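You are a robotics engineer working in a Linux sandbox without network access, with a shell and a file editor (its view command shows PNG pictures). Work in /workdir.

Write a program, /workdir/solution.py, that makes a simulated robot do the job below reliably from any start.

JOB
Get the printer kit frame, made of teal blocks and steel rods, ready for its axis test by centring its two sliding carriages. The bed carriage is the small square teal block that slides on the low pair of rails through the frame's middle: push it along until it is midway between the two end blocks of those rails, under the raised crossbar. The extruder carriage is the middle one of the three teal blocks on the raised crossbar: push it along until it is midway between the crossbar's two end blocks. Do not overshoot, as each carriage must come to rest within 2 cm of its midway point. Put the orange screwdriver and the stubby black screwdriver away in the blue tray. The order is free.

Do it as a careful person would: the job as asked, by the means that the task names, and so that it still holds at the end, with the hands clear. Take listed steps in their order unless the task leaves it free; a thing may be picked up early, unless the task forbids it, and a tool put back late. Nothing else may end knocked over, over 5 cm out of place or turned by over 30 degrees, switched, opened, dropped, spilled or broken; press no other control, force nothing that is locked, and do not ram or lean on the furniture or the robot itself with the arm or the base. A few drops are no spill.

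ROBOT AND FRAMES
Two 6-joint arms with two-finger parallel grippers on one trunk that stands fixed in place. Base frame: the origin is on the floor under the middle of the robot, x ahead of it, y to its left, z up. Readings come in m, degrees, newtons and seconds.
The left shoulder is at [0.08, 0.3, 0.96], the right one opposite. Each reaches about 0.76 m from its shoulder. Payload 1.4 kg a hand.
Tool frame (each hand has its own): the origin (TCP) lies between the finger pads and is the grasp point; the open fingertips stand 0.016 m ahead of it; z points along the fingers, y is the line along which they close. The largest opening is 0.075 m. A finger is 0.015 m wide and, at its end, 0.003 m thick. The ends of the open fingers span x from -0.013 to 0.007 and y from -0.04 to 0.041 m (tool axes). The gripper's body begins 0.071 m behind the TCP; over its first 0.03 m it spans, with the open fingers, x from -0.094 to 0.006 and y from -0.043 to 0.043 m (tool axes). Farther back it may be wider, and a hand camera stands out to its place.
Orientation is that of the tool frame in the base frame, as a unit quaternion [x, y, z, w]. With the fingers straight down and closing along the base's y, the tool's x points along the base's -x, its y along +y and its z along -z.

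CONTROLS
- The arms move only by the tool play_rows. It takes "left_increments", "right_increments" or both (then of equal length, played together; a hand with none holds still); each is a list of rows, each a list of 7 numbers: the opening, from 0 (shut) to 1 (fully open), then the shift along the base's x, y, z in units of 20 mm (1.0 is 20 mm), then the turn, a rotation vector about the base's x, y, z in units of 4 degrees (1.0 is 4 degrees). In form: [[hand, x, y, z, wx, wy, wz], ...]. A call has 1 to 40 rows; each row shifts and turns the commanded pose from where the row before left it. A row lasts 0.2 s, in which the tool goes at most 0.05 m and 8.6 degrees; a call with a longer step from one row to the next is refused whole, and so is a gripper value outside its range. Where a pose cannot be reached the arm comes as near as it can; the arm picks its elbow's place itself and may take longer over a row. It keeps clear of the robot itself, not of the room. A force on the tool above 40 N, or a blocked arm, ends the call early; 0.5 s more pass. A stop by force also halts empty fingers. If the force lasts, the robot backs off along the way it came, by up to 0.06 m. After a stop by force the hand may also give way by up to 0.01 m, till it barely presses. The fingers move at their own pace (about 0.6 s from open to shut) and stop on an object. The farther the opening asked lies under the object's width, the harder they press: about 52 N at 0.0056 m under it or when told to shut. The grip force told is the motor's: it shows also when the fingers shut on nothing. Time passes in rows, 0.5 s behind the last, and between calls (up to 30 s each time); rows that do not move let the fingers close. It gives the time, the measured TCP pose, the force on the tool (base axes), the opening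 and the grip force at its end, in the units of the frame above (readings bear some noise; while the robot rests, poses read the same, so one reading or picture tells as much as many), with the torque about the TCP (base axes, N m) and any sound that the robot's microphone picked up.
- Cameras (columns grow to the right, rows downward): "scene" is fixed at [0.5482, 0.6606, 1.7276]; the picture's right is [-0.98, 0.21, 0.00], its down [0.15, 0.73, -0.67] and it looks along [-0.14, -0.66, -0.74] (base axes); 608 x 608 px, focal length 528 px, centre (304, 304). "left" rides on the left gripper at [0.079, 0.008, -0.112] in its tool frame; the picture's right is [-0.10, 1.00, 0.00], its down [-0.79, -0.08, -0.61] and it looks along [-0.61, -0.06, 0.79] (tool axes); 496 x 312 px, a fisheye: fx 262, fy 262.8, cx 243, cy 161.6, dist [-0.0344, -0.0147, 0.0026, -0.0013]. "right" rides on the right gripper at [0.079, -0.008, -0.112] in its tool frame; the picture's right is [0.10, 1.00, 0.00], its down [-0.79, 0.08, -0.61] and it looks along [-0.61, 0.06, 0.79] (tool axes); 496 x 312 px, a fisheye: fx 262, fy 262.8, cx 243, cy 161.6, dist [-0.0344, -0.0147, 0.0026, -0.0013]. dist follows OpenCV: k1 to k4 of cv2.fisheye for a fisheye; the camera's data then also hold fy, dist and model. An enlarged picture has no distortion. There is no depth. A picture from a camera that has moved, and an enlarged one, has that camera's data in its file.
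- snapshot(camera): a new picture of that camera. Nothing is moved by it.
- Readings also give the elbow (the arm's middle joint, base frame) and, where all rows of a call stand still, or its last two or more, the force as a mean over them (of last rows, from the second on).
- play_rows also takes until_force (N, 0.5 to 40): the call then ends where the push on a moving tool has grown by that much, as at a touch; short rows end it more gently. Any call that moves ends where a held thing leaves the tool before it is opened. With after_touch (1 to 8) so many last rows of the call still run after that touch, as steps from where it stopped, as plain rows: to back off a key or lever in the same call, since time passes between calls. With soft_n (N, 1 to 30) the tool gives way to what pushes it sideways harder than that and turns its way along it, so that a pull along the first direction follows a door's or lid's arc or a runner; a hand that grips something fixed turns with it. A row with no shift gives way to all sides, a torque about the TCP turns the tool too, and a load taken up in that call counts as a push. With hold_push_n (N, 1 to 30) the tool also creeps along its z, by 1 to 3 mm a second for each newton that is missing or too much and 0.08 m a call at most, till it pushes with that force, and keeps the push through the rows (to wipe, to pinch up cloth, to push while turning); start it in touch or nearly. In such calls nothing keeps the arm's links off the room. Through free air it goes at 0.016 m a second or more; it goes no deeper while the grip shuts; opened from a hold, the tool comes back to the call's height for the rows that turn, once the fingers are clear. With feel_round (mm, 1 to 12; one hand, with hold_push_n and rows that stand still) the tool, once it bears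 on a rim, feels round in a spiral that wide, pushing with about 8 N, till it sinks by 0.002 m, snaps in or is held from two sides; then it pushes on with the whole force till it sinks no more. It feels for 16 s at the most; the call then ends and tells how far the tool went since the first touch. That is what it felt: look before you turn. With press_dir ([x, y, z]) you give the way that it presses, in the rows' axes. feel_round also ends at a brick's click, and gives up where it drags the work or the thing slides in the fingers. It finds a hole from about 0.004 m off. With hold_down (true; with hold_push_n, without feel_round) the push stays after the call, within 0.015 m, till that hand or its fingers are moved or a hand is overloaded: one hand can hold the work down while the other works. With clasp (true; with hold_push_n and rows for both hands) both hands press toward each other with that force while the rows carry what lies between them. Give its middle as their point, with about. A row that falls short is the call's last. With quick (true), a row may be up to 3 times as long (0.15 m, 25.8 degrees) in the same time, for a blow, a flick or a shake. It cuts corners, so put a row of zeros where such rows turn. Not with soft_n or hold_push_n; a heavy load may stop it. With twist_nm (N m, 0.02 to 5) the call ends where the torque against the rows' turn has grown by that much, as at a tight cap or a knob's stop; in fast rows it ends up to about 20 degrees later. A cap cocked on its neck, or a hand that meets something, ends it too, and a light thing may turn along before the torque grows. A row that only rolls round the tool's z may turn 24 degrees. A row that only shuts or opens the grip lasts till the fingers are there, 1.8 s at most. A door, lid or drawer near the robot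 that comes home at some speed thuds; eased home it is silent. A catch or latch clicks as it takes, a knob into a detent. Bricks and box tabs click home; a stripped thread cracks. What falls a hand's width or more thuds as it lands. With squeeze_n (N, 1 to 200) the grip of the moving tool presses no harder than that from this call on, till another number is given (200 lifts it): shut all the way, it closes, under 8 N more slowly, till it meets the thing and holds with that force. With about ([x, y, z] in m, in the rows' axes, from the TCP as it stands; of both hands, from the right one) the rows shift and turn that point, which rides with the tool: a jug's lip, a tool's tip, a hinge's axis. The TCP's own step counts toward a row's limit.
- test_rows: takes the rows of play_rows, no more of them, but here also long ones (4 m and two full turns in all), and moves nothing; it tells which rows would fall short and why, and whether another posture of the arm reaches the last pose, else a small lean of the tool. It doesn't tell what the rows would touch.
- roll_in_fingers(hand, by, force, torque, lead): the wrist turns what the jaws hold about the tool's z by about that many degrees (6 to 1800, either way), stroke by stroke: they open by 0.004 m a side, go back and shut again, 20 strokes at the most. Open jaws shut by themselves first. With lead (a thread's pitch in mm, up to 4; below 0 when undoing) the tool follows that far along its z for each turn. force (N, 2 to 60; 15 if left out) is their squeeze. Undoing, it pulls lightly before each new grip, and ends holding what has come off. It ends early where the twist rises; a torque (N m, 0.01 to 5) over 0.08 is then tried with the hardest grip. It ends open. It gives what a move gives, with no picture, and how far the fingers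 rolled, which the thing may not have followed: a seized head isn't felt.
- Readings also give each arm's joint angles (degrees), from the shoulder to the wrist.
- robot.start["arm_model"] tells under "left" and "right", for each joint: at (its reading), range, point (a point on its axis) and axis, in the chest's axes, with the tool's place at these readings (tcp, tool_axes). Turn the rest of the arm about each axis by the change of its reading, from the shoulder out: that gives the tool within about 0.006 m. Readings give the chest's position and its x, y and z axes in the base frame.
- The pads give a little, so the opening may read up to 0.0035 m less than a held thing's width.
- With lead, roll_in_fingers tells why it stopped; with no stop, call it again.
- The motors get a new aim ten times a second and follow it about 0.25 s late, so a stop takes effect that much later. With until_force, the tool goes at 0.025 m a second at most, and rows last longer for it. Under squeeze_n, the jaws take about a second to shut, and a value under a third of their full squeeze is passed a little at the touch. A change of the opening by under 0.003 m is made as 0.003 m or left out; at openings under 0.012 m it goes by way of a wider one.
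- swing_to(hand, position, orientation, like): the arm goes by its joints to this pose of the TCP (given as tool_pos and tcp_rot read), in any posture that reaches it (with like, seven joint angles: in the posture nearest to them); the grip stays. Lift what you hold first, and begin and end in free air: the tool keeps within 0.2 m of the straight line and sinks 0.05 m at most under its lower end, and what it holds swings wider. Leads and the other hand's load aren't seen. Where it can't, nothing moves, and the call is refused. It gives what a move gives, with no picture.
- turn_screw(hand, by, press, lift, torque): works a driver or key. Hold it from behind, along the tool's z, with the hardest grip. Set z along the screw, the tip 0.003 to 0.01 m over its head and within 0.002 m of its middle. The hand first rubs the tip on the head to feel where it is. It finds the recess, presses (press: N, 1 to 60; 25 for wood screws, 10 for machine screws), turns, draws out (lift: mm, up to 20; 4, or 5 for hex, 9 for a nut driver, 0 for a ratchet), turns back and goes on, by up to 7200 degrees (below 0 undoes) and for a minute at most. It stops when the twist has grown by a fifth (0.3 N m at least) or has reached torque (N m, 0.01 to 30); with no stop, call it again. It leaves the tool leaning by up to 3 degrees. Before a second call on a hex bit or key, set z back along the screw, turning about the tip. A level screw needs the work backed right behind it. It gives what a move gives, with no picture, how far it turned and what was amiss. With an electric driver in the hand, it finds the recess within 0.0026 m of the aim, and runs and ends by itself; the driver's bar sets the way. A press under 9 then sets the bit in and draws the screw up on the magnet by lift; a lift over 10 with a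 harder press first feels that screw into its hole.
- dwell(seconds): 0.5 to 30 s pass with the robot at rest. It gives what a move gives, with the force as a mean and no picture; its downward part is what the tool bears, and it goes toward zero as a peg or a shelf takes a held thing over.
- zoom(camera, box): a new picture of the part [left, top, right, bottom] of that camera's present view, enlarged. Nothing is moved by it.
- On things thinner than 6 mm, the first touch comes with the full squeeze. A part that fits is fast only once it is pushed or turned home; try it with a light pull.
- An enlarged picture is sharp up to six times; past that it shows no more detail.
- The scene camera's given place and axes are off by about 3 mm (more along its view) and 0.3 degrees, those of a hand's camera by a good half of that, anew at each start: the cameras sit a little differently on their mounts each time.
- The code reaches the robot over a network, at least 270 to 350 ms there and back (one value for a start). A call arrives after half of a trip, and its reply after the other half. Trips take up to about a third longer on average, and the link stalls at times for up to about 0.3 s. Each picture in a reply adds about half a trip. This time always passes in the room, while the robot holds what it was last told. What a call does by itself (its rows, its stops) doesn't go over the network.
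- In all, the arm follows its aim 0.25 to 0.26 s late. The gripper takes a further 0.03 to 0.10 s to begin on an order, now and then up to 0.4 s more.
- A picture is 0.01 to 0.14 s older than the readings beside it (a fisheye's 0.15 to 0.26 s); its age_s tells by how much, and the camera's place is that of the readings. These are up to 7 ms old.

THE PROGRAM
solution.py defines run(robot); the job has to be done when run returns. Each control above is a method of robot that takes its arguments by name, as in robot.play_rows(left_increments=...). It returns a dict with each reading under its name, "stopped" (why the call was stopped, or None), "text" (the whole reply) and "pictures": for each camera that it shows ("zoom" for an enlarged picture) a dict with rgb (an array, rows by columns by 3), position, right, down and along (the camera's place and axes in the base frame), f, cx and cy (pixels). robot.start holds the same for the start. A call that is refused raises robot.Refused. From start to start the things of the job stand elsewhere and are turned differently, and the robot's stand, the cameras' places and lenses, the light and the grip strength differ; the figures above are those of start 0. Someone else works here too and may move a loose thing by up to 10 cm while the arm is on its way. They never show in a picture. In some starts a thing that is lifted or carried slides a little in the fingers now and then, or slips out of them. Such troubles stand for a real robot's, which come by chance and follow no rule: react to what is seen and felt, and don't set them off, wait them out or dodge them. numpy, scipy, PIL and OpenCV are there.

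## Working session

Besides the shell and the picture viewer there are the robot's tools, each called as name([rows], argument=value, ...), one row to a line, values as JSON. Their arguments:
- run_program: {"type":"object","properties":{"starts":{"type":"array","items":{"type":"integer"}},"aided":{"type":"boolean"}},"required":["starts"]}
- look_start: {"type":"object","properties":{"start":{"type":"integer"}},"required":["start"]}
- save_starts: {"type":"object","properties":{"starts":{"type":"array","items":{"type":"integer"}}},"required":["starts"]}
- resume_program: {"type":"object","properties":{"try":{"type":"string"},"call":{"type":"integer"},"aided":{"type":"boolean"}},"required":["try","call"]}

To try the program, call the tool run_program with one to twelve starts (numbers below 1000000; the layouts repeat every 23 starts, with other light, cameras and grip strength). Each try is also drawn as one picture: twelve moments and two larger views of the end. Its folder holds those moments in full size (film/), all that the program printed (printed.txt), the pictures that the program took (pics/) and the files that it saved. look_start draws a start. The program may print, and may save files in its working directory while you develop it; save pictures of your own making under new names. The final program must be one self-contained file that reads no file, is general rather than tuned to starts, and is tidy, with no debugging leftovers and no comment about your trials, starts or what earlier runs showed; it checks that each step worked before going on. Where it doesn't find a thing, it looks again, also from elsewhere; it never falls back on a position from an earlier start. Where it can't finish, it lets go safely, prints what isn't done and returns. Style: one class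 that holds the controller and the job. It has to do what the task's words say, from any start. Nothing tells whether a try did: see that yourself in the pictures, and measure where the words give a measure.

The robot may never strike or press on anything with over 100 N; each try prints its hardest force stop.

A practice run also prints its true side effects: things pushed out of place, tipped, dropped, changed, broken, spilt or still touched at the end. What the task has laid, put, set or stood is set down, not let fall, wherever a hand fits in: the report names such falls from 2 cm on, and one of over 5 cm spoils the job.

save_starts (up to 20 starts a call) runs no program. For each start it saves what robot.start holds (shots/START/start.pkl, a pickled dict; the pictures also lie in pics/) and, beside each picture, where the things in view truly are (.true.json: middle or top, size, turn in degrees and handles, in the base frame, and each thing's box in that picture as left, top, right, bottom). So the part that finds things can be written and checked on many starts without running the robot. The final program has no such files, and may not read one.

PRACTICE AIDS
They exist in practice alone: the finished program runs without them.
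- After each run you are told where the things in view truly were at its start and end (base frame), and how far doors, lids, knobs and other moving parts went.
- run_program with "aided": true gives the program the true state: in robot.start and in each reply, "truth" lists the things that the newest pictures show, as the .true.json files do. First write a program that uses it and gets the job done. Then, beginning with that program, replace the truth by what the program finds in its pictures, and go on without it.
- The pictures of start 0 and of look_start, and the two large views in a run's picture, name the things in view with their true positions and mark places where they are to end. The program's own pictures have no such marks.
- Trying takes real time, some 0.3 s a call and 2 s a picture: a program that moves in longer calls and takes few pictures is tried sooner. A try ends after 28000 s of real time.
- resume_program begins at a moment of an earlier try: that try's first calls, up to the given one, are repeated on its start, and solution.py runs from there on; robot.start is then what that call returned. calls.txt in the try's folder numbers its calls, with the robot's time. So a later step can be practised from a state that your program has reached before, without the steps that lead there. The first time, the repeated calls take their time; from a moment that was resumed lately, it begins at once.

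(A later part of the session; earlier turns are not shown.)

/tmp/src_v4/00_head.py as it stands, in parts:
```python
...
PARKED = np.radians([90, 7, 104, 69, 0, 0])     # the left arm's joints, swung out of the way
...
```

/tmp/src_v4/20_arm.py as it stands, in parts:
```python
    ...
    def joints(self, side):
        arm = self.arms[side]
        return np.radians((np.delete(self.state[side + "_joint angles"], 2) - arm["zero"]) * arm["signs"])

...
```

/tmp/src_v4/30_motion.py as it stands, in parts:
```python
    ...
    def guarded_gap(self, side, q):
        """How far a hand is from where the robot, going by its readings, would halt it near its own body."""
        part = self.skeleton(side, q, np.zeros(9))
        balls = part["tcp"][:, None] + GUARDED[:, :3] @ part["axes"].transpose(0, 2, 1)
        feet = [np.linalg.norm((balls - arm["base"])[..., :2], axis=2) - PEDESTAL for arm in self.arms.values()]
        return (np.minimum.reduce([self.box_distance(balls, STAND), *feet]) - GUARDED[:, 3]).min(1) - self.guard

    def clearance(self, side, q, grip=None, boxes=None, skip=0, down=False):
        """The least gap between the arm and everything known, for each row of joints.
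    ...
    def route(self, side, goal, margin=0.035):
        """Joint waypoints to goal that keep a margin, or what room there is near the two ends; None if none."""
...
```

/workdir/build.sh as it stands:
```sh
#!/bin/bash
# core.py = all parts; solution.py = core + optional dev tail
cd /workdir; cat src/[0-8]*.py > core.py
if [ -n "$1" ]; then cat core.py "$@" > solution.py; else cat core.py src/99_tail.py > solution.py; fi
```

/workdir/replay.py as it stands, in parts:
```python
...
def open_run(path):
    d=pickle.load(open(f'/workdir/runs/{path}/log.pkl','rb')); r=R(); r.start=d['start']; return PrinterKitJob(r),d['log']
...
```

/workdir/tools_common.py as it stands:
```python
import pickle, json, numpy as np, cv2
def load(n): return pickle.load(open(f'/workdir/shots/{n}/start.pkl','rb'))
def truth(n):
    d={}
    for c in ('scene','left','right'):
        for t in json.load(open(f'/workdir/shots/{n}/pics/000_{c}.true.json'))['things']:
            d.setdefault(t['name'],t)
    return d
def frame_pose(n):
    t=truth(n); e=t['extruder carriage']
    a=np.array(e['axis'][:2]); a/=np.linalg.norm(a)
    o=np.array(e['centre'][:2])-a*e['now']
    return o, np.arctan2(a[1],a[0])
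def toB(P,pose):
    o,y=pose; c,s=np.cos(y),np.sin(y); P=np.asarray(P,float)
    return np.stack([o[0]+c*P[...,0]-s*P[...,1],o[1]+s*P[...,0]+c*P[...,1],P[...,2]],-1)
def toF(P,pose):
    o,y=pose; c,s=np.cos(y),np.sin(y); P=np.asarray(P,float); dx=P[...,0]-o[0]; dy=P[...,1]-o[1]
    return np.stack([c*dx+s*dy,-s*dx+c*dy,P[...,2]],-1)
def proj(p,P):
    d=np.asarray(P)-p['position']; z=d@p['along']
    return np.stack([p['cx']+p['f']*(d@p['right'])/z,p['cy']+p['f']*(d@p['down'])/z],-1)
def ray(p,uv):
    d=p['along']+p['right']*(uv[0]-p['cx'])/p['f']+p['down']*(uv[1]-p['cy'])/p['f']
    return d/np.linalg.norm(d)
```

```bash
cd /workdir; cat src/70_tools.py
```

```text
    # ---------------------------------------------------------------- planning grasps and berths

    @staticmethod
    def radius(tool):
        return tool["profile"][:, 1].max()

    @staticmethod
    def tool_balls(tool):
        """Balls that cover a screwdriver, along its own x from its grip point."""
        along = np.linspace(0.006, tool["profile"][-1, 0] - 0.002, 9)
        return np.c_[along - tool["hold"], np.zeros((9, 2)), np.interp(along, *tool["profile"].T) + 0.001]

    def tray_walls(self):
        walls = [(sign * (TRAY[0] - TRAY_WALL / 2), 0, TRAY[2], TRAY_WALL / 2, *TRAY[1:]) for sign in (-1, 1)]
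        walls += [(0, sign * (TRAY[1] - TRAY_WALL / 2), TRAY[2], TRAY[0], TRAY_WALL / 2, TRAY[2]) for sign in (-1, 1)]
        return self.standing(walls, self.hints[TRAY_NAME])

    def standing(self, parts, pose):
        """Boxes for the parts (middle and half size) of a thing that stands on the table."""
        parts = np.array(parts)
        return np.c_[self.placed(parts[:, :3], pose) + TABLE * UP, parts[:, 3:], np.full(len(parts), pose[2])]

    def other_tools(self, name):
        """Boxes for the known screwdrivers but the named one; they are slim, since a light brush does no harm."""
        boxes = [np.zeros((0, 7))]
        for other in SCREWDRIVERS.keys() & self.poses.keys() - {name}:
            tool, radius = SCREWDRIVERS[other], self.radius(SCREWDRIVERS[other])
            parts = [(half - tool["hold"], 0, radius, half - 0.003, width, width)
                     for half, width in ((tool["handle"] / 2, radius - 0.003), (tool["profile"][-1, 0] / 2, 0.0))]
            boxes.append(self.standing(parts, self.poses[other]))
        return np.vstack(boxes)

    def grasps(self, tool, along, girth):
        """Ways to grip a screwdriver that far along, where it has that radius, with the fingertips on the table.

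        They are the TCPs, the tool axes and the ways by which the hand comes and goes, all in the screwdriver's
        own axes, and each one's worth.
        """
        rows = np.array(list(itertools.product(range(-48, 49, 6), range(-54, 55, 9), (0, 180), (0, 1))))
        axes = Rotation.from_euler("XYZ", rows[:, :3] + [0, 180, 0], degrees=True).as_matrix()
        pitch, roll, upright = np.abs(axes[:, 2].T)
        depth = (self.radius(tool) - 0.008 * pitch - (girth + SNUG + 0.003) * roll) / upright
        tcps = [along, 0, 0] + 0.003 * axes[:, :, 0] - (0.016 - depth)[:, None] * axes[:, :, 2]
        aways = np.where(rows[:, 3:] > 0, UP, -axes[:, :, 2])
        bite = depth + 0.006 * pitch
        eyes = tcps + HOVER / 2 * aways + axes @ HAND_EYE
        slant = np.linalg.norm(eyes[:, :2], axis=1) / np.maximum(eyes[:, 2], 0.01)
        worth = 4 * np.minimum(bite, 0.008) + 0.03 * upright - 0.3 * abs(along) - 0.012 * np.maximum(slant - 0.8, 0)
        fingers, balls = self.hand_balls(girth / STROKE)[:FINGER_BALLS], self.tool_balls(tool)
        plane = ((balls[:, :3] - tcps[:, None]) @ axes)[:, :, None, ::2] - fingers[:, :3:2]
        between = (np.linalg.norm(plane, axis=3) < 0.7 * fingers[:, 3] + balls[:, None, 3] - 0.003).any(2)
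        keep = (bite > 0.002) & (slant < 2.2) & ~(between & (balls[:, 3] > girth + 0.004)).any(1)
        return tcps[keep], axes[keep], aways[keep], worth[keep]

    def hand_pose(self, tool, own_tcp, own_axes, pose, floor=TABLE):
        """The TCP and tool axes for holds on a screwdriver that lies at pose (either may be many)."""
        pose = np.transpose(pose)
        middle = np.stack(np.broadcast_arrays(pose[0], pose[1], floor + self.radius(tool)), -1)
        return middle + self.spin(own_tcp, pose[2]), self.turn(UP, pose[2]) @ own_axes

    def obstacles(self, name):
        """All known boxes that the named screwdriver and a hand at it have to keep clear of."""
        return np.vstack([self.frame_boxes(), self.tray_walls(), self.other_tools(name)])

    def rate_descents(self, name, side, tcps, axes, aways, grip):
        """For tool poses reached along given ways: the joints at the top, the room on the way and the arm's ease."""
        boxes = self.obstacles(name)
        joints, slack = zip(*[self.reach(side, tcps + lift * aways, axes) for lift in (0.0, HOVER / 2, HOVER)])
        slack = np.min(slack, axis=0)
        room = np.where(slack > 0.05, np.inf, -np.inf)
        for q in joints:
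            able = room > -0.003
            if able.any():
                room[able] = np.minimum(room[able], self.clearance(side, q[able], grip, boxes, down=True))
        return joints[-1], room, 0.03 * np.minimum(slack, 0.4) - 0.002 * np.abs(joints[0][:, 4:]).sum(1)

    def rate_grasps(self, name, side, own_tcps, own_axes, own_aways, grip):
        """As rate_descents, for grasps of a screwdriver where it lies, with the room that it has when lifted."""
        tool, pose = SCREWDRIVERS[name], self.poses[name]
        aways, balls = self.spin(own_aways, pose[2]), self.tool_balls(tool)
        joints, room, ease = self.rate_descents(name, side, *self.hand_pose(tool, own_tcps, own_axes, pose), aways, grip)
        lying = self.placed(balls[:, :3], pose) + (TABLE + self.radius(tool)) * UP
        for lift in (0.02, 0.04, HOVER):
            gaps = self.box_distance(lying + lift * aways[:, None], self.frame_boxes()) - balls[:, 3]
            room = np.minimum(room, gaps.min(1) + 0.004)
        return joints, room, ease

    def best_grasps(self, name, side):
        """A hand's best grasps of a screwdriver, no two with the same tool axes."""
        tool, plans = SCREWDRIVERS[name], []
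        for along, play in itertools.product(tool["grips"], (0.006, 0.01)):
            girth = np.interp(tool["hold"] + along + [-0.006, 0, 0.006], *tool["profile"].T).max()
            grip = (girth + play) / STROKE
            tcps, axes, aways, worth = self.grasps(tool, along, girth)
            joints, room, ease = self.rate_grasps(name, side, tcps, axes, aways, grip)
            merit = worth + ease + 1.5 * play + 2 * np.minimum(room, 0.01) + 0.5 * np.minimum(room, 0.03)
            plans += [dict(name=name, side=side, own_tcp=tcps[i], own_axes=axes[i], own_away=aways[i], girth=girth,
                           grip=grip, joints=joints[i], merit=merit[i]) for i in np.flatnonzero(room > 0.001)]
        plans.sort(key=lambda plan: plan["merit"])
        distinct = {plan["own_axes"].tobytes(): plan for plan in plans}
        return sorted(distinct.values(), key=lambda plan: -plan["merit"])[:30]

    def plan_grasp(self, name):
        """The best grasp of a screwdriver that leads to the tray, or else to a stopover on the way there."""
        plans = sorted((plan for side in SIDES for plan in self.best_grasps(name, side)), key=lambda plan: -plan["merit"])
        berths, direct = self.tray_berths(name), []
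        for plan in plans:
            if direct and plan["merit"] < direct[0][1]["merit"] - 0.012:
                break
            berth = self.plan_berth(plan, berths, 0.004, LEANS[:1])
            if berth:
                direct.append((plan["merit"] + berth["merit"], plan))
        best = max(direct, key=lambda option: option[0])[1] if direct else None
        better = [plan for plan in plans if not best or plan["merit"] > best["merit"] + 0.035]
        berths = better and self.stopovers(name)
        for plan in better:
            berth = self.plan_berth(plan, berths, 0.004, LEANS[:1])
            if berth:
                return dict(plan, stopover=berth)
        if not best:
            raise Unfinished("neither hand can take it from where it lies")
        return dict(best, stopover=None)

    def tray_berths(self, name):
        """Poses in the tray where a screwdriver keeps clear of the walls and the other one, their worth and floor."""
        balls, tray = self.tool_balls(SCREWDRIVERS[name]), self.poses[TRAY_NAME]
        steps = np.arange(-0.04, 0.041, 0.005)
        poses = np.array(list(itertools.product(steps, steps, np.radians(np.arange(0, 360, 6)))))
        poses = np.c_[self.placed(poses, tray)[:, :2], poses[:, 2] + tray[2]]
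        points = self.spin(balls[:, :3], poses[:, 2:]) + poses[:, None] * [1, 1, 0] + (TABLE + TRAY[2]) * UP
        inside = (self.box_distance(points, self.tray_box(tray)) < 0).all(1)
        boxes = np.vstack([self.tray_walls(), self.other_tools(name)])
        room = (self.box_distance(points[inside], boxes) - balls[:, 3]).min(1)
        best = np.argsort(-room)[:min(600, (room > 0.002).sum())]
        return poses[inside][best], 2 * np.minimum(room[best], 0.014), TABLE + TRAY_FLOOR

    def stopovers(self, name):
        """Poses on bare table between a screwdriver and the tray, their worth and floor."""
        balls, cell = self.tool_balls(SCREWDRIVERS[name]), 0.003
        start, tray = (np.r_[self.poses[thing][:2], TABLE] for thing in (name, TRAY_NAME))
        self.park(*SIDES)
        view, length = self.zoom([start, tray], 0.1), np.linalg.norm(tray - start)
        shade = cv2.GaussianBlur(view["dark"], (0, 0), 1.5)
        (shade,), corner = self.plan_view(view, [shade], TABLE, (start + tray) / 2, length / 2 + 0.16, cell)
        bare = cell * ndimage.distance_transform_edt(np.hypot(*np.gradient(shade, cell)) < FAINT)
        poses = np.array(list(itertools.product(np.arange(0.04, max(length, 0.05), 0.02), (-0.03, 0.0, 0.03),
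                                                np.radians(np.arange(0, 360, 20)))))
        heading = np.arctan2(*(tray - start)[1::-1])
        worth = 0.05 * poses[:, 0]
        poses[:, :2] = self.placed(poses, [*start[:2], heading])[:, :2]
        cells = ((self.spin(balls[:, :3], poses[:, 2:]) + poses[:, None])[..., :2] - corner) / cell
        room = (bare[tuple(np.moveaxis(cells.round().astype(int), -1, 0))] - balls[:, 3]).min(1)
        return poses[room > 0.012], (worth + 2 * np.minimum(room, 0.03))[room > 0.012], TABLE

    def plan_berth(self, grasp, berths, margin, leans):
        """The best berth at which a hand with that grasp keeps the margin; None if there is none.

        The hand may take any of the leans, with what it holds; the lowest part of the two then meets the floor.
        """
        tool, (poses, worth, floor), plans = SCREWDRIVERS[grasp["name"]], berths, []
        grip = (grasp["girth"] + RELEASE) / STROKE
        tips = self.hand_balls(grasp["girth"] / STROKE)[:FINGERTIP_BALLS]
        balls = np.vstack([self.tool_balls(tool), np.c_[grasp["own_tcp"] + tips[:, :3] @ grasp["own_axes"].T, tips[:, 3]]])
        for lean in leans[:len(poses)]:
            rotation = Rotation.from_rotvec(lean).as_matrix()
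            rise = (balls[:, 2] - balls[:, 3]).min() - (balls[:, :3] @ rotation[2] - balls[:, 3]).min()
            tcps, axes = self.hand_pose(tool, rotation @ grasp["own_tcp"], rotation @ grasp["own_axes"], poses, floor + rise)
            joints, room, ease = self.rate_descents(grasp["name"], grasp["side"], tcps, axes, UP, grip)
            ease = ease - 0.02 * np.abs(lean).sum() - 0.003 * np.abs(joints - grasp["joints"])[:, 3:].sum(1)
            merit = np.where(room > margin, worth + np.minimum(room, 0.016) + ease, -np.inf)
            best = merit.argmax()
            if room[best] > margin:
                plans.append(dict(pose=poses[best], tcp=tcps[best], axes=axes[best], away=UP, joints=joints[best],
                                  merit=merit[best]))
        return max(plans, key=lambda plan: plan["merit"], default=None)

    # ---------------------------------------------------------------- picking and placing

    def holds(self):
        """Whether the shut fingers stand as far apart as what they were to grip keeps them."""
        opening = self.state[self.hold["side"] + "_opening"]
        return 0.7 * self.hold["girth"] < opening < 2 * self.radius(SCREWDRIVERS[self.hold["name"]]) + 0.005

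    def touch_down(self, side, rows):
        """Let a hand sink for so many rows, until it bears lightly on what is below."""
        self.play(side, [[self.grip[side], 0, 0, 0, 0, 0, 0]] * rows, hold_push_n=TOUCH, press_dir=[0, 0, -1])

    def pick(self, grasp):
        """Grip a screwdriver with the fingertips on the table and lift it, with a look before each step down."""
        name, side = grasp["name"], grasp["side"]
        tool, own = SCREWDRIVERS[name], [grasp[key][None] for key in ("own_tcp", "own_axes", "own_away")]
        self.park(self.other(side))
        self.set_grip(side, grasp["grip"])
        self.travel(side, grasp["joints"])
        for lift in (HOVER, 0.028, 0.005):
            before = self.poses[name]
            if not self.sight(side, name) or np.cos(self.poses[name][2] - before[2]) < 0.93:
                raise Unfinished("it kept being found elsewhere")
            joints, room, _ = self.rate_grasps(name, side, *own, grasp["grip"])
            if room[0] < -0.002:
                raise Unfinished("it lies too near other things")
            tcp, axes = self.hand_pose(tool, grasp["own_tcp"], grasp["own_axes"], self.poses[name])
            away = self.spin(grasp["own_away"], self.poses[name][2])
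            if lift < 0.01 and name not in self.certain:
                raise Unfinished("what was found may be something else")
            self.settle(side, tcp + lift * (away if lift > 0.01 else UP), axes, 2)
        self.touch_down(side, 10)
        self.set_grip(side, (grasp["girth"] + SNUG) / STROKE)
        self.touch_down(side, 5)
        self.set_grip(side, 0.0)
        balls = self.tool_balls(tool)
        balls[:, :3] = (balls[:, :3] - grasp["own_tcp"]) @ grasp["own_axes"]
        origin = dict(pose=self.poses.pop(name), tcp=tcp, axes=axes, away=away, joints=joints[0])
        self.hold = dict(grasp, balls=balls, origin=origin)
        self.check_hold()
        self.settle(side, tcp + CARRY * away, axes, 2)
        self.check_hold()

    def check_hold(self):
        if not self.holds():
            raise Unfinished("it would not stay in the fingers")

    @staticmethod
    def cheapest_chain(costs, end):
        """Indices of the cheapest chain of neighbouring cells, one in each layer, that begins and ends in cell end."""
        cells = np.moveaxis(np.indices(costs.shape[1:]), 0, -1)
        totals, chain = [np.where((cells == end).all(-1), 0.0, np.inf)], [end]
        for layer in costs[1:]:
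            totals.append(layer + ndimage.minimum_filter(totals[-1], 3))
        for total in totals[-2::-1]:
            near = (np.abs(cells - chain[-1]) <= 1).all(-1)
            chain.append(cells[near][total[near].argmin()])
        return np.ravel_multi_index((np.arange(len(costs)), *np.transpose(chain[::-1])), costs.shape)

    def carry(self, berth):
        """Bring what is held over a berth, keeping it low and on the frame's side of the straight way.

        So it lands on the table if it slips.  To pass the frame, the hand may rise and lean away from it.
        Where no such way is free, the arm takes any clear one.
        """
        side, boxes = self.hold["side"], np.vstack([self.obstacles(self.hold["name"]), LITTER])
        start, tcp, goal = self.joints(side), self.pose(side)[0], berth["tcp"] + CARRY * berth["away"]
        inward = self.unit(np.cross(UP, goal - tcp))
        inward *= np.sign(inward[:2] @ (self.frame - tcp)[:2])
        count = int(max(np.linalg.norm(goal - tcp) / LANE, np.abs(berth["joints"] - start).max() / 0.08)) + 2
        progress = np.pad(np.linspace(0, 1, count), 4, mode="edge")
        aside, lift, lean = np.mgrid[-1:4, 0:8, 0:5].reshape(3, -1) * [[LANE], [LANE], [0.11]]
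        tcps = tcp + progress[:, None, None] * (goal - tcp) + np.outer(aside, inward) + np.outer(lift, UP)
        risk = (CARRY + np.abs(tcps[..., 2] - goal[2])) * (np.exp(-aside / 0.025) + aside / 0.06) + 0.02 * lean
        ways = []
        for turned in (progress, progress ** 3):
            axes = self.skeleton(side, start + np.outer(turned, berth["joints"] - start), self.bias[side])["axes"]
            joints, slack = self.reach(side, tcps, self.turn(np.cross(inward, UP), lean) @ axes[:, None])
            room = np.where(slack > 0, self.clearance(side, joints, boxes=boxes, down=True), -0.05)
            costs = risk.ravel() + np.exp(-room / 0.005)
            chain = self.cheapest_chain(costs.reshape(-1, 5, 8, 5), (1, 0, 0))
            own_room = self.clearance(side, joints[chain], boxes=boxes, skip=len(self.hold["balls"]), down=True)
            if room[chain].min() > -0.003 and own_room.min() > min(own_room[[0, -1]].min() - 0.002, 0.012):
                ways.append((costs[chain].sum(), joints[chain]))
        if ways:
            self.sweep(side, min(ways, key=lambda way: way[0])[1])
        else:
            self.travel(side, berth["joints"])

    def lay_in_tray(self):
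        """Bring what is held over a berth in the tray and lay it there, with a look at the tray before each step."""
        side, name, steps = self.hold["side"], self.hold["name"], 0
        for _ in range(ATTEMPTS):
            berth = self.plan_berth(dict(self.hold, joints=self.joints(side)), self.tray_berths(name), -0.002, LEANS)
            if berth is None:
                raise Unfinished("the hand that holds it finds no room in the tray")
            tcp, axes = self.pose(side)
            above = berth["tcp"] + CARRY * UP
            if np.linalg.norm(above - tcp) > 0.04 or np.trace(berth["axes"].T @ axes) < 2.9:
                self.carry(berth)
            else:
                self.settle(side, above, berth["axes"], 2)
            tray = self.poses[TRAY_NAME]
            steps = steps + 1 if self.sight(side, TRAY_NAME) else 0
            if steps > 1:
                moved = (self.poses[TRAY_NAME] - tray) * [1, 1, 0]
                if self.lay(dict(berth, pose=berth["pose"] + moved, tcp=berth["tcp"] + moved)):
                    return
                steps, self.guard = 0, self.guard + 0.008
        raise Unfinished("it could not be brought down into the tray")

    def lay(self, berth):
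        """Lower what is held on to a berth below it and let go, or lift it again if it does not get down there."""
        side, name = self.hold["side"], self.hold["name"]
        for lift in (0.032, 0.005):
            self.check_hold()
            self.settle(side, berth["tcp"] + lift * berth["away"], berth["axes"], 2)
        self.touch_down(side, 8)
        if self.pose(side)[0][2] > berth["tcp"][2] + 0.014:
            self.settle(side, berth["tcp"] + CARRY * berth["away"], berth["axes"], 2)
            return False
        self.release(berth["away"])
        self.poses[name] = self.hints[name] = berth["pose"]
        return True

    def release(self, away):
        """Open the fingers a little and, if they are low, lift them off."""
        side, name = self.hold["side"], self.hold["name"]
        tcp, axes = self.pose(side)
        self.set_grip(side, (self.hold["girth"] + RELEASE) / STROKE)
        self.hold, self.hints[name] = None, tcp
        self.settle(side, tcp + np.clip(TABLE + 0.085 - tcp[2], 0, HOVER) * away, axes, 2)

    def let_go(self):
        """Put back what is held, or failing that set it down where it is."""
        if not self.hold:
            return
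        side, origin = self.hold["side"], self.hold["origin"]
        with contextlib.suppress(Unfinished):
            self.check_hold()
            self.carry(origin)
            self.lay(origin)
        if self.hold:
            if self.holds():
                self.glide(side, np.r_[self.pose(side)[0][:2], origin["tcp"][2]], until_force=15)
            self.release(origin["away"])

    def move(self, name):
        """Take a screwdriver to the tray or to a stopover, and look at it there."""
        self.pick(self.plan_grasp(name))
        side, stopover = self.hold["side"], self.hold["stopover"]
        if stopover:
            self.carry(stopover)
            self.sight_frame(side)
            if not self.lay(stopover):
                raise Unfinished("it could not be set down on the way")
        else:
            self.lay_in_tray()
        self.sight(side, *([name] if stopover else [TRAY_NAME, name]))

    def put_away(self, name):
        """Move a screwdriver until a look shows it lying in the tray."""
        trouble, self.decoys = "it does not lie in the tray", []
        for attempt in range(ATTEMPTS + 1):
            for thing in (TRAY_NAME, name):
                if thing not in self.poses or not attempt:
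                    self.search(thing)
            if self.in_tray(name):
                return
            if attempt == ATTEMPTS:
                raise Unfinished(trouble)
            try:
                self.move(name)
            except Unfinished as reason:
                trouble = str(reason)
                self.let_go()
                if name not in self.certain:
                    self.poses.pop(name, None)
                    self.decoys.append(self.hints.pop(name))
```

```bash
cd /workdir; cat src/60_push.py; cat replay.py dev_log.py dev_trace.py short.sh notices.py
```

```text
    # ---------------------------------------------------------------- pushing a carriage

    def pushing_tcp(self, carriage, back, axes):
        """For each set of tool axes, the TCP at which the shut fingers touch the centred carriage from side back."""
        middle = self.placed(BLOCKS[carriage["index"], :3] + carriage["part"], self.frame)
        part = np.r_[middle, carriage["size"], BLOCKS[carriage["index"], 6] + self.frame[2]][None]
        fingers = self.hand_balls(0.0)[:FINGER_BALLS]
        aim = middle + self.spin(carriage["aim"], self.frame[2]) - axes @ carriage["touch"]
        balls = aim[:, None] + fingers[:, :3] @ axes.transpose(0, 2, 1)
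        leads = np.arange(0.02, 0.08, 0.001)
        gaps = (self.box_distance(balls + leads[:, None, None, None] * back, part) - 0.85 * fingers[:, 3]).min(2)
        return aim + leads[(gaps < 0).sum(0).clip(0, len(leads) - 1), None] * back

    def plan_push(self, carriage):
        """The roomiest way to push a carriage to its midway point."""
        index, way = carriage["index"], self.slid[carriage["index"]]
        back = self.spin(np.sign(way) * carriage["axis"], self.frame[2])
        turns = np.array(list(itertools.product(range(0, 360, 4), carriage["dips"], range(0, 360, 15))), float)
        options = Rotation.from_euler("ZYZ", turns + [0, 90, 0], degrees=True).as_matrix()
        if carriage["with_tips"]:
            square = options[:, :, 2] @ -back + 0.4
        else:
            square = options[:, :, 0] @ -back - np.abs(options[:, 2, 0])
        options, square = options[square > 0.45], square[square > 0.45]
        centred = self.pushing_tcp(carriage, back, options)
        away = self.unit(UP * carriage["with_tips"] - options[:, :, 2])
        behind = centred + (abs(way) + RUN_UP) * back
        stations = [(behind + 0.07 * away, way), (behind, way), (centred + abs(way) / 2 * back, way / 2), (centred, 0.0)]
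        plans = []
        for side in SIDES:
            joints, slack = zip(*[self.reach(side, tcp, options) for tcp, _ in stations])
            able = np.flatnonzero(np.min(slack, axis=0) > 0)
            if not len(able):
                continue
            fingers, body = [], []
            for q, (_, at) in zip(joints, stations):
                boxes = self.frame_boxes(slid=np.where(np.arange(2) == index, at, self.slid))
                body.append(self.clearance(side, q[able], 0.0, boxes=boxes, skip=FINGER_BALLS))
                fingers.append(self.clearance(side, q[able], 0.0, boxes=np.delete(boxes, carriage["rides"][0], axis=0),
                                              skip=FINGERTIP_BALLS * carriage["with_tips"]))
            fingers, body, slack = np.min(fingers, axis=0), np.min(body, axis=0), np.min(slack, axis=0)[able]
            merit = (np.minimum(fingers, 0.02) + np.minimum(body, 0.04) + 0.04 * np.minimum(slack, 0.3)
                     + 0.06 * np.minimum(square[able], 0.95) - 0.002 * np.abs(joints[1][able, 4:]).sum(1))
            best = np.where(np.minimum(fingers, body) > 0.006, merit, -np.inf).argmax()
            if min(fingers[best], body[best]) > 0.006:
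                pick = able[best]
                plans.append(dict(side=side, axes=options[pick], centred=centred[pick], away=away[pick], back=back,
                                  joints=joints[0][pick], merit=merit[best]))
        if not plans:
            raise Unfinished("neither hand can get behind it")
        return max(plans, key=lambda plan: plan["merit"])

    def carriage_zoom(self, carriage):
        return self.zoom(self.frame_boxes()[[carriage["index"], *carriage["ends"]], :3], 0.06)

    def push(self, carriage):
        """Bring the shut fingers behind a carriage, push it to its midway point and draw back."""
        plan = self.plan_push(carriage)
        side, back, axes = plan["side"], plan["back"], plan["axes"]
        behind = plan["centred"] + (abs(self.slid[carriage["index"]]) + RUN_UP) * back
        self.park(self.other(side))
        self.set_grip(side, 0.0)
        self.travel(side, plan["joints"])
        if not (self.sight_frame(side)["shows_frame"] or self.gauge(self.carriage_zoom(carriage), carriage)):
            raise Unfinished("the frame does not stand where it was seen")
        try:
            self.settle(side, behind + 0.035 * plan["away"], axes)
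            self.sight_frame(side)
            self.settle(side, behind, axes)
            self.nudge(carriage, plan)
        finally:
            tcp = self.pose(side)[0]
            tcp = tcp + np.clip((behind - tcp) @ back, 0.0, 0.03) * back
            self.glide(side, tcp)
            self.settle(side, tcp + 0.07 * plan["away"], axes, 2)

    def nudge(self, carriage, plan):
        """Push along the rails in shrinking steps, with a look at the carriage after each."""
        index, side, back = carriage["index"], plan["side"], plan["back"]
        sense, way = np.sign(self.slid[index]), abs(self.slid[index])
        reckoned = plan["centred"] - self.pose(side)[0] + self.read_pose(side)[0]
        lag = 0.0
        for _ in range(10):
            left = (self.read_pose(side)[0] - reckoned) @ back
            if left < way - 0.005:
                self.slid[index] = sense * (left + lag)
                if self.gauge(self.carriage_zoom(carriage), carriage) or self.gauge(self.snapshot(side), carriage):
                    lag = min(sense * self.slid[index] - left, 0.012)
            left += lag
            if left < 0.004 or self.glide(side, self.pose(side)[0] - max(0.55 * left, min(left, 0.01)) * back, speed=0.03):
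                return

    def measure(self, carriage):
        """Measure a carriage's way from its midway point: with the scene camera, or else with a hand's."""
        self.park(*SIDES)
        view = self.carriage_zoom(carriage)
        if not self.register(view, self.slid, 0.012)["good"]:
            self.find_frame()
            view = self.carriage_zoom(carriage)
        block = self.frame_boxes()[[carriage["index"]]]
        corners = self.on_boxes(block, np.zeros(8, int), CORNERS * (block[0, 3:6] + 0.006))
        for _ in range(4):
            if self.gauge(view, carriage):
                return abs(self.slid[carriage["index"]])
            side, joints, _ = self.vantage(corners, np.ones(8), SIDES, 0)
            self.park(self.other(side))
            self.travel(side, joints)
            view = self.snapshot(side)
        raise Unfinished("no camera shows where it stands")

    def centre(self, name):
        """Push a carriage until a look shows it at its midway point."""
        carriage = CARRIAGES[name]
        way = self.measure(carriage)
        for _ in range(3):
            if way <= CENTRED:
                break
            try:
                self.push(carriage)
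            except Unfinished:
                if self.measure(carriage) > TOLERATED:
                    raise
                return
            way = self.measure(carriage)
        if way > TOLERATED:
            raise Unfinished(f"it rests {way * 100:.1f} cm from its midway point")
import sys,time
from tools_common import *
from core import *
np.set_printoptions(suppress=True,precision=3,linewidth=170)
class R: pass
def open_run(path):
    d=pickle.load(open(f'/workdir/runs/{path}/log.pkl','rb')); r=R(); r.start=d['start']; return PrinterKitJob(r),d['log']
def view_at(J,log,i,keep=False):
    e=log[i-1]; J.state=dict(e['state']); J.frame=e['frame']; J.slid=e['slid'].copy()
    if 'bias' in e and not keep: J.bias=dict(e['bias']); J.bias_doubt=dict(e['bias_doubt']); J.hold=e['hold']; J.poses=dict(e['poses']); J.grip=dict(e['grip']); J.scene_error=e['scene_error']
    (k,p),=e['reply']['pictures'].items()
    return J.view(e['args']['camera'],p)
def bgr(v,g=.75): return np.ascontiguousarray((255*(v['rgb'][...,::-1]/255)**g).astype(np.uint8))
def dots(im,q,c=(0,0,255),r=1):
    for u in q:
        if np.abs(u).max()<5000: cv2.circle(im,(int(u[0]),int(u[1])),r,c,-1)
def overlay(J,v,slid=None):
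    im=bgr(v); b=J.frame_boxes(slid=slid); o,p,n=J.box_outline(b[:14],v['eye']); P=J.on_boxes(b,o,p); k=J.in_sight(v,J.on_boxes(b,o,p+.003*n),b)
    dots(im,J.project(v,P[k])); return im
def sheet(ims,cols,path='/tmp/a.png',h=312):
    ims=[cv2.resize(i,(int(i.shape[1]*h/i.shape[0]),h),interpolation=cv2.INTER_AREA) for i in ims]
    rows=[np.hstack(ims[i:i+cols]) for i in range(0,len(ims),cols)]; w=max(r.shape[1] for r in rows)
    cv2.imwrite(path,np.vstack([np.pad(r,((0,0),(0,w-r.shape[1]),(0,0))) for r in rows]))


# ---- development only
import pickle, time
np.set_printoptions(suppress=True, precision=4, linewidth=170)
LOG = []
class Logged:
    def __init__(self, robot, job):
        self._r = robot; self.start = robot.start; self.Refused = robot.Refused; self.job = job
    def __getattr__(self, name):
        f = getattr(self._r, name)
        def call(**k):
            r = f(**k)
            j = self.job[0]
            LOG.append(dict(call=name, args=k, reply=r, state=dict(j.state), frame=j.frame, slid=j.slid.copy(),
                            bias=dict(j.bias), bias_doubt=dict(j.bias_doubt), hold=j.hold, poses=dict(j.poses), grip=dict(j.grip), scene_error=j.scene_error, hints=dict(j.hints), certain=set(j.certain), decoys=list(j.decoys)))
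            if r.get("stopped"): print("   STOP", len(LOG), r["stopped"])
            return r
        return call
def make(robot, cls):
    box = []; j = cls(Logged(robot, box)); box.append(j); return j
def dump(robot):
    pickle.dump(dict(start=robot.start, log=LOG), open("log.pkl", "wb"))
import traceback
TRACE = []
def note(*a):
    TRACE.append(f"{len(LOG):3d} " + " ".join(str(x) for x in a))
def mm(x): return np.round(np.asarray(x) * 1000).astype(int).tolist()
def fpose(p): return None if p is None else mm(p[:2]) + [int(round(np.degrees(p[2]))) % 360]
class Traced(PrinterKitJob):
    def hs(self, s):
        (a, A), (b, B) = self.read_pose(s), self.pose(s)
        return f"sh{mm(b - a)} tw{np.degrees(Rotation.from_matrix(A.T @ B).as_rotvec()).round(1).tolist()}"
    def register(self, view, slid, doubt):
        f = super().register(view, slid, doubt); e = view["effect"] @ f["error"]; sd = np.sqrt(np.diag(view["effect"] @ f["doubt"] @ view["effect"].T))
        self._fit = f"{f['met']}/{f['due']} d{np.degrees(np.linalg.norm(e[:3])):.1f}{mm(e[3:])} sd{mm(sd[3:])} slid{mm(f['slid'])}+-{np.round(f['spread'][3:]*1000,1).tolist()}"
        return f
    def sight_frame(self, side):
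        r = super().sight_frame(side); note("sight", side[0], self._fit, self.hs(side)); return r
    def gauge(self, view, carriage):
        b = mm(self.slid); r = super().gauge(view, carriage); note("gauge", view["name"][0], carriage["index"], r, b, "->", mm(self.slid), self._fit); return r
    def find_tool(self, view, tool, spot, reach=0.15, **k):
        p, m = super().find_tool(view, tool, spot, reach, **k); LOG[-1].setdefault("finds", []).append((tool["colour"], spot, reach, p, m, {x: view[x] for x in ("eye", "axes", "arms")}))
        note("tool", view["name"][0], tool["colour"], mm(spot[:2]), reach, fpose(p), round(float(m), 2)); return p, m
    def find_tray(self, view, spot, *a):
        r = super().find_tray(view, spot, *a); note("tray", view["name"][0], mm(spot[:2]), fpose(r[0]), round(float(r[1]), 2), mm((view['effect'] @ r[2]['error'])[3:])); return r
    def glide(self, side, tcp, axes=None, *a, **k):
        p0 = self.pose(side)[0]; r = super().glide(side, tcp, axes, *a, **k)
        note("  glide", side[0], mm(tcp - p0), "off", mm(self.pose(side)[0] - tcp), "z", mm(self.pose(side)[0][2]), "F", np.round(self.state[side + "_ft_force"]).astype(int).tolist(), r or ""); return r
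    def travel(self, side, goal, *a, **k):
        r = super().travel(side, goal, *a, **k); note("travel", side[0], mm(self.pose(side)[0]), "t", round(self.state["clock"])); return r
    def sweep(self, side, path):
        try:
            return super().sweep(side, path)
        finally:
            if self.hold: note("  sweep", side[0], len(path), "zmax", mm(self.skeleton(side, path, self.bias[side])["tcp"][:, 2].max()), "open", mm(self.state[side + "_opening"]), "t", round(self.state["clock"]))
    def carry(self, berth):
        t = time.process_time(); note("CARRY", mm(berth["tcp"])); r = super().carry(berth); note("  carried cpu", round(time.process_time() - t, 1)); return r
    def set_grip(self, side, grip):
        super().set_grip(side, grip); note("grip", side[0], round(grip, 2), mm(self.state[side + "_opening"]), self.state[side + "_grip_force"])
    def plan_push(self, c):
        p = super().plan_push(c); note("PUSH", c["index"], p["side"]); return p
    def plan_grasp(self, name):
        t = time.process_time()
        p = super().plan_grasp(name); note("GRASP", name, p["side"], p["own_axes"][:, 2].round(2), p["own_axes"][0, 0].round(1), mm(p["own_tcp"]), mm(p["girth"]), round(p["grip"], 2), p["own_away"].round(2), "stopover", p["stopover"] and fpose(p["stopover"]["pose"]), f"cpu {time.process_time()-t:.1f}"); return p
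    def touch_down(self, side, rows):
        p0 = self.pose(side)[0]; t = self.state["clock"]; super().touch_down(side, rows)
        note("  touch", side[0], mm(self.pose(side)[0] - p0), "z", mm(self.pose(side)[0][2]), "F", np.round(self.state[side + "_ft_force"]).astype(int).tolist(), round(self.state["clock"] - t, 1), self.state["stopped"] or "")
    def lay(self, berth):
        note("LAY", fpose(berth["pose"]), mm(berth["tcp"]), berth["axes"][:, 2].round(2), "tray", fpose(self.poses.get(TRAY_NAME))); return super().lay(berth)
    def search(self, name):
        note("SEARCH", name, "t", round(self.state["clock"])); return super().search(name)
    def put_away(self, name):
        note("PUT_AWAY", name, "t", round(self.state["clock"])); return super().put_away(name)
def _init(self, *a):
    Exception.__init__(self, *a); note("UNFINISHED", *a)
Unfinished.__init__ = _init
def run(robot):
    J = make(robot, Traced)
    try:
        J.run()
    except Exception:
        note(traceback.format_exc()); print(traceback.format_exc()[-600:])
    finally:
        note("END", J.state["clock"], {k: fpose(p) for k, p in J.poses.items()}, mm(J.slid))
        open("trace.txt", "w").write("\n".join(TRACE) + "\n"); dump(robot)
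#!/bin/bash
sed -E 's/ e\[[^]]*\]\[[^]]*\]//; s/, /,/g; s/ slid\[[^]]*\]\+-\[[^]]*\] sh/ sh/' runs/$1/trace.txt | cut -c1-150
import pickle, glob, re, sys
for p in sorted(glob.glob(f'runs/{sys.argv[1]}*/log.pkl')):
    L=pickle.load(open(p,'rb'))['log']; out=[]
    for i,e in enumerate(L):
        if e['call']!='play_rows': continue
        for line in e['reply'].get('text','').split('\n'):
            if not re.match(r'(clock|left_|right_|chest|left joints|right joints|pictures?|zoom|stops so far|$)',line):
                out.append(f"{i+1}:"+re.sub(r'hand out of reach, approached as far as the arm can: row [\d, ]+\(row \d+: the arm|; the commanded.*| and [\d.]+ degrees\)','',line)[:70])
    un=[l.strip()[:70] for l in open(p[:-7]+'trace.txt') if 'UNFINISHED' in l]
    if out or un: print(p[5:-8],out[:6],len(out),un[:6])
```

```bash
cd /workdir; ./short.sh 018_start94 | sed -n '/PUT_AWAY/,$p' | head -150
```

```text
 53 PUT_AWAY orange screwdriver t 147
 53 SEARCH blue tray t 147
 55 tray s [310,0] [268,21,54] 0.95 [0,0,0]
 55 SEARCH orange screwdriver t 147
 57 tool s orange [350,-200] 0.14 [238,-344,89] 0.37
 58 tool s orange [590,-200] 0.14 [651,-341,237] 0.28
 59 tool s orange [270,-420] 0.14 [237,-359,271] 0.51
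 60 tool s orange [330,-600] 0.14 [386,-487,97] 0.4
 61 tool s orange [350,20] 0.14 None 0.0
 62 tool s orange [170,-200] 0.14 [238,-345,92] 0.37
 63 tool s orange [590,-420] 0.14 [644,-343,223] 0.33
 64 tool s orange [570,20] 0.14 [693,-124,236] 0.05
 66 travel r [255,-350,900] t 175
 67 sight r 59/94 d0.4[0,-1,1] sd[1,1,2] sh[8,0,-3] tw[0.3,-1.2,-4.7]
 67 tool r orange [190,-380] 0.14 [235,-360,270] 0.87
 67 GRASP orange screwdriver right [ 0.16 -0.1  -0.98] -1.0 [-5,1,10] 8 0.37 [0. 0. 1.] stopover None cpu 0.8
 68 grip r 0.37 28 0.1
 69 travel r [238,-354,821] t 185
 70 sight r 63/113 d0.3[-2,0,0] sd[1,1,2] sh[1,3,-1] tw[-1.1,0.2,-4.4]
 70 tool r orange [235,-360] 0.02 [234,-361,271] 0.59
 70 tool r orange [235,-360] 0.14 [241,-400,112] 0.46
 71   glide r [-1,-3,-3] off [0,-1,0] z 818 F [2,1,0] 
 72 sight r 65/111 d0.2[0,0,0] sd[1,1,1] sh[1,3,-1] tw[-1.2,0.4,-4.3]
 72 tool r orange [234,-361] 0.02 [234,-359,269] 0.6
 72 tool r orange [234,-361] 0.14 [234,-359,269] 0.6
 73   glide r [0,2,-32] off [-1,0,0] z 786 F [0,-1,2] 
 74 sight r 52/77 d0.1[0,-1,0] sd[1,1,1] sh[1,2,-1] tw[-1.1,0.4,-4.2]
 74 tool r orange [234,-359] 0.02 [234,-357,270] 0.68
 75   glide r [1,3,-23] off [0,0,0] z 763 F [-1,-1,3] 
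 76   touch r [0,0,-7] z 757 F [-1,-1,6] 2.9 
 77 grip r 0.27 20 0.1
 78   touch r [0,0,0] z 756 F [-4,0,10] 1.8 
 79 grip r 0.0 15 50.6
 80   glide r [-3,1,44] off [-8,4,-7] z 793 F [0,0,-5] 
 81   glide r [8,-4,7] off [0,-1,0] z 800 F [-2,2,-1] 
 81 CARRY [268,-9,762]
 81 UNFINISHED the right arm has no clear way
 81 CARRY [235,-353,758]
 82   sweep r 11 zmax 800 open 15 t 219
 82   carried cpu 0.5
 82 LAY [234,-357,270] [235,-353,758] [-0.1  -0.16 -0.98] tray [268,21,54]
 83   glide r [-2,0,-10] off [3,-1,3] z 793 F [0,2,3] 
 84   glide r [-3,1,-3] off [-2,0,0] z 790 F [-1,0,2] 
 85   glide r [2,0,-27] off [1,0,1] z 764 F [-2,0,4] 
 86   touch r [0,0,-8] z 756 F [-1,0,8] 2.5 
 87 grip r 0.32 24 0.1
 88   glide r [4,0,59] off [0,1,-7] z 809 F [-1,0,-3] 
 89   glide r [0,-1,7] off [0,1,0] z 816 F [-1,-1,-2] 
 89 GRASP orange screwdriver right [ 0.16 -0.1  -0.98] -1.0 [-5,1,10] 8 0.37 [0. 0. 1.] stopover None cpu 0.8
 90 grip r 0.37 28 0.0
 91 travel r [236,-352,817] t 233
 92 sight r 62/109 d0.4[0,0,0] sd[1,1,2] sh[1,2,-1] tw[-1.3,0.7,-4.0]
 92 tool r orange [234,-357] 0.02 [234,-369,270] 0.43
 92 tool r orange [234,-357] 0.14 [240,-398,111] 0.44
 92 SEARCH orange screwdriver t 233
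 92 UNFINISHED the right arm has no clear way
 92 GRASP orange screwdriver right [ 0.16 -0.1  -0.98] -1.0 [-5,1,10] 8 0.37 [0. 0. 1.] stopover None cpu 0.8
 93 grip r 0.37 28 0.1
 94 travel r [238,-353,819] t 246
 95 sight r 66/111 d0.2[0,1,0] sd[1,1,1] sh[0,3,-1] tw[-1.3,0.8,-4.0]
 95 tool r orange [234,-357] 0.02 [233,-370,270] 0.46
 95 tool r orange [234,-357] 0.14 [233,-370,270] 0.46
 95 SEARCH orange screwdriver t 246
 95 UNFINISHED the right arm has no clear way
 95 GRASP orange screwdriver right [ 0.16 -0.1  -0.98] -1.0 [-5,1,10] 8 0.37 [0. 0. 1.] stopover None cpu 0.9
 96 grip r 0.37 28 0.1
 97 travel r [235,-353,819] t 259
 98 sight r 63/113 d0.2[0,0,0] sd[1,1,1] sh[0,3,0] tw[-1.5,0.9,-3.9]
 98 tool r orange [234,-357] 0.02 [234,-357,270] 0.61
 98 tool r orange [234,-357] 0.14 [234,-358,270] 0.6
 99   glide r [1,1,-1] off [0,-1,1] z 819 F [-1,-1,0] 
100 sight r 64/111 d0.1[0,0,0] sd[1,1,1] sh[0,2,0] tw[-1.4,0.9,-3.8]
100 tool r orange [234,-357] 0.02 [233,-370,270] 0.45
100 tool r orange [234,-357] 0.14 [238,-398,109] 0.45
100 SEARCH orange screwdriver t 262
100 UNFINISHED the right arm has no clear way
100 GRASP orange screwdriver right [ 0.16 -0.1  -0.98] -1.0 [-5,1,10] 8 0.37 [0. 0. 1.] stopover None cpu 0.9
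101 grip r 0.37 28 0.1
102 travel r [234,-352,817] t 275
103 sight r 63/108 d0.1[0,0,0] sd[1,1,1] sh[0,2,0] tw[-1.4,0.9,-3.8]
103 tool r orange [234,-357] 0.02 [234,-354,269] 0.54
103 tool r orange [234,-357] 0.14 [234,-354,269] 0.54
104   glide r [1,2,1] off [1,0,-1] z 817 F [2,-1,0] 
105 sight r 62/107 d0.0[0,0,0] sd[1,1,1] sh[0,2,0] tw[-1.4,0.9,-3.7]
105 tool r orange [234,-354] 0.02 [234,-352,269] 0.48
105 tool r orange [234,-354] 0.14 [234,-352,269] 0.48
106   glide r [-1,2,-31] off [3,-3,2] z 788 F [-2,-1,2] 
107   glide r [-3,3,-2] off [0,1,1] z 787 F [-1,-1,1] 
108 sight r 50/69 d0.1[1,1,-1] sd[1,1,1] sh[1,3,-1] tw[-1.4,1.0,-3.8]
108 tool r orange [234,-352] 0.02 [234,-356,270] 0.72
109   glide r [0,-6,-23] off [-2,1,-2] z 761 F [0,1,1] 
110   glide r [2,-1,2] off [-2,0,-2] z 761 F [4,0,-3] 
111   touch r [2,-1,-4] z 757 F [-2,1,5] 2.9 
112 grip r 0.27 20 0.0
113   touch r [0,0,0] z 756 F [-1,1,7] 1.9 
114 grip r 0.0 15 50.2
115   glide r [-2,1,44] off [-4,2,-7] z 792 F [0,0,-3] 
116   glide r [4,-2,7] off [-1,1,0] z 800 F [-1,0,-2] 
116 CARRY [268,-9,762]
117   sweep r 38 zmax 873 open 15 t 308
117   carried cpu 2.1
118 sight r 0/0 d0.0[0,0,0] sd[5,4,3] sh[-1,7,-1] tw[-0.4,-1.7,-4.0]
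118 tray r [268,21] [262,28,234] 0.88 [1,0,0]
119   glide r [-11,10,-2] off [-2,-1,1] z 805 F [-1,-2,0] 
120   glide r [2,1,-1] off [1,2,2] z 806 F [0,-1,1] 
121 sight r 0/0 d0.0[0,0,0] sd[5,5,2] sh[-1,7,-2] tw[-0.3,-1.7,-4.0]
121 tray r [262,28] [263,27,54] 0.89 [1,0,0]
121 LAY [263,2,96] [263,-2,762] [ 0.09  0.17 -0.98] tray [263,27,54]
122   glide r [-1,-3,-12] off [1,0,1] z 795 F [1,2,0] 
123   glide r [-1,0,-28] off [0,1,1] z 768 F [0,0,2] 
124   touch r [1,2,-6] z 762 F [1,1,5] 2.5 
125 grip r 0.32 24 0.1
126   glide r [0,0,61] off [-4,-7,-17] z 805 F [1,0,-3] 
127   glide r [4,7,17] off [1,0,1] z 822 F [1,2,-3] 
128 sight r 0/0 d0.0[0,0,0] sd[6,5,2] sh[0,7,-2] tw[-0.2,-1.7,-4.0]
128 tray r [263,27] [263,27,54] 0.92 [1,0,-1]
128 tool r orange [264,2] 0.02 [264,12,93] 0.86
128 PUT_AWAY stubby black screwdriver t 322
128 SEARCH blue tray t 322
130 travel r [60,-559,952] t 343
132 tray s [263,27] [268,20,54] 0.95 [0,0,0]
132 SEARCH stubby black screwdriver t 343
134 tool s dark [350,-200] 0.14 [349,-174,89] 0.44
135 tool s dark [590,-200] 0.14 [657,-274,265] 0.53
136 tool s dark [270,-420] 0.14 [237,-520,79] 0.46
137 tool s dark [330,-600] 0.14 [393,-560,99] 0.49
138 tool s dark [350,20] 0.14 [274,-4,94] 0.51
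139 tool s dark [170,-200] 0.14 [211,-316,275] 0.25
140 tool s dark [590,-420] 0.14 [671,-391,274] 0.61
141 tool s dark [570,20] 0.14 [463,-28,85] 0.49
141 UNFINISHED the right arm has no clear way
142 gauge s 0 True [2,-1] -> [2,-1] 158/177 d0.0[0,-1,0] sd[2,2,2] slid[2,-1]+-[1.4,1.6]
143 gauge s 1 True [2,-1] -> [2,-1] 176/196 d0.0[0,-1,0] sd[2,2,2] slid[2,-1]+-[1.4,1.6]
143 PUT_AWAY orange screwdriver t 343
143 SEARCH blue tray t 343
145 tray s [268,20] [268,21,54] 0.95 [0,0,0]
145 SEARCH orange screwdriver t 343
147 tool s orange [269,6] 0.02 [270,2,94] 0.85
147 PUT_AWAY stubby black screwdriver t 343
147 SEARCH blue tray t 343
149 tray s [268,21] [268,20,54] 0.95 [0,0,0]
149 SEARCH stubby black screwdriver t 343
151 tool s dark [350,-200] 0.14 [349,-174,89] 0.44
152 tool s dark [590,-200] 0.14 [657,-274,265] 0.53
153 tool s dark [270,-420] 0.14 [238,-524,90] 0.46
154 tool s dark [330,-600] 0.14 [393,-560,100] 0.48
155 tool s dark [350,20] 0.14 [274,-3,95] 0.5
156 tool s dark [170,-200] 0.14 [211,-316,275] 0.25
157 tool s dark [590,-420] 0.14 [671,-391,274] 0.6
158 tool s dark [570,20] 0.14 [463,-28,85] 0.49
```

```bash
cd /workdir; ./build.sh dev_log.py dev_trace.py; export OMP_NUM_THREADS=1; cat > /tmp/r1.py <<'E'
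import sys; sys.path.insert(0,'/workdir')
from replay import *
J,log=open_run('018_start94')
def at(i):
    e=log[i-1]; J.state=dict(e['state']); J.state.update({k:v for k,v in e['reply'].items() if k!='pictures'}); J.frame=e['frame']; J.slid=e['slid'].copy()
    J.bias=dict(e['bias']); J.bias_doubt=dict(e['bias_doubt']); J.hold=e['hold']; J.poses=dict(e['poses']); J.grip=dict(e['grip']); J.scene_error=e['scene_error']; J.hints=dict(e['hints']); J.certain=set(e['certain']); J.decoys=list(e['decoys'])
for i in (92,95,100,103):
    at(i); q=J.joints('right'); goal=PARKED*[-1,1,1,1,1,1]
    print(i,np.degrees(q).round(),'room',J.clearance('right',q),J.guarded_gap('right',q[None]),J.clearance('right',goal))
    for m in (0.035,0.012):
        t=time.time(); p=J.route('right',goal,m); print(m,p is not None,time.time()-t)
print(J.frame, np.degrees(J.arms['right']['limits']).round())
E
python3 /tmp/r1.py
```

```text
92 [-20.  -1. 144.  40.  11.  74.] room [0.008] [0.013] [0.039]
0.035 False 2.596099376678467
0.012 False 2.8995063304901123
95 [-20.  -1. 144.  40.  11.  74.] room [0.007] [0.015] [0.039]
0.035 False 2.4634780883789062
0.012 False 2.9259586334228516
100 [-20.  -1. 144.  40.  12.  74.] room [0.007] [0.013] [0.038]
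0.035 False 2.7722997665405273
0.012 False 3.1081511974334717
103 [-20.  -0. 144.  40.  12.  75.] room [0.01] [0.012] [0.038]
0.035 False 2.5786020755767822
0.012 False 2.9610238075256348
[ 0.509 -0.493  0.004] [[-148.  173.]
 [ -88.  118.]
 [   2.  175.]
 [ -88.   88.]
 [ -88.   88.]
 [-118.  118.]]
```

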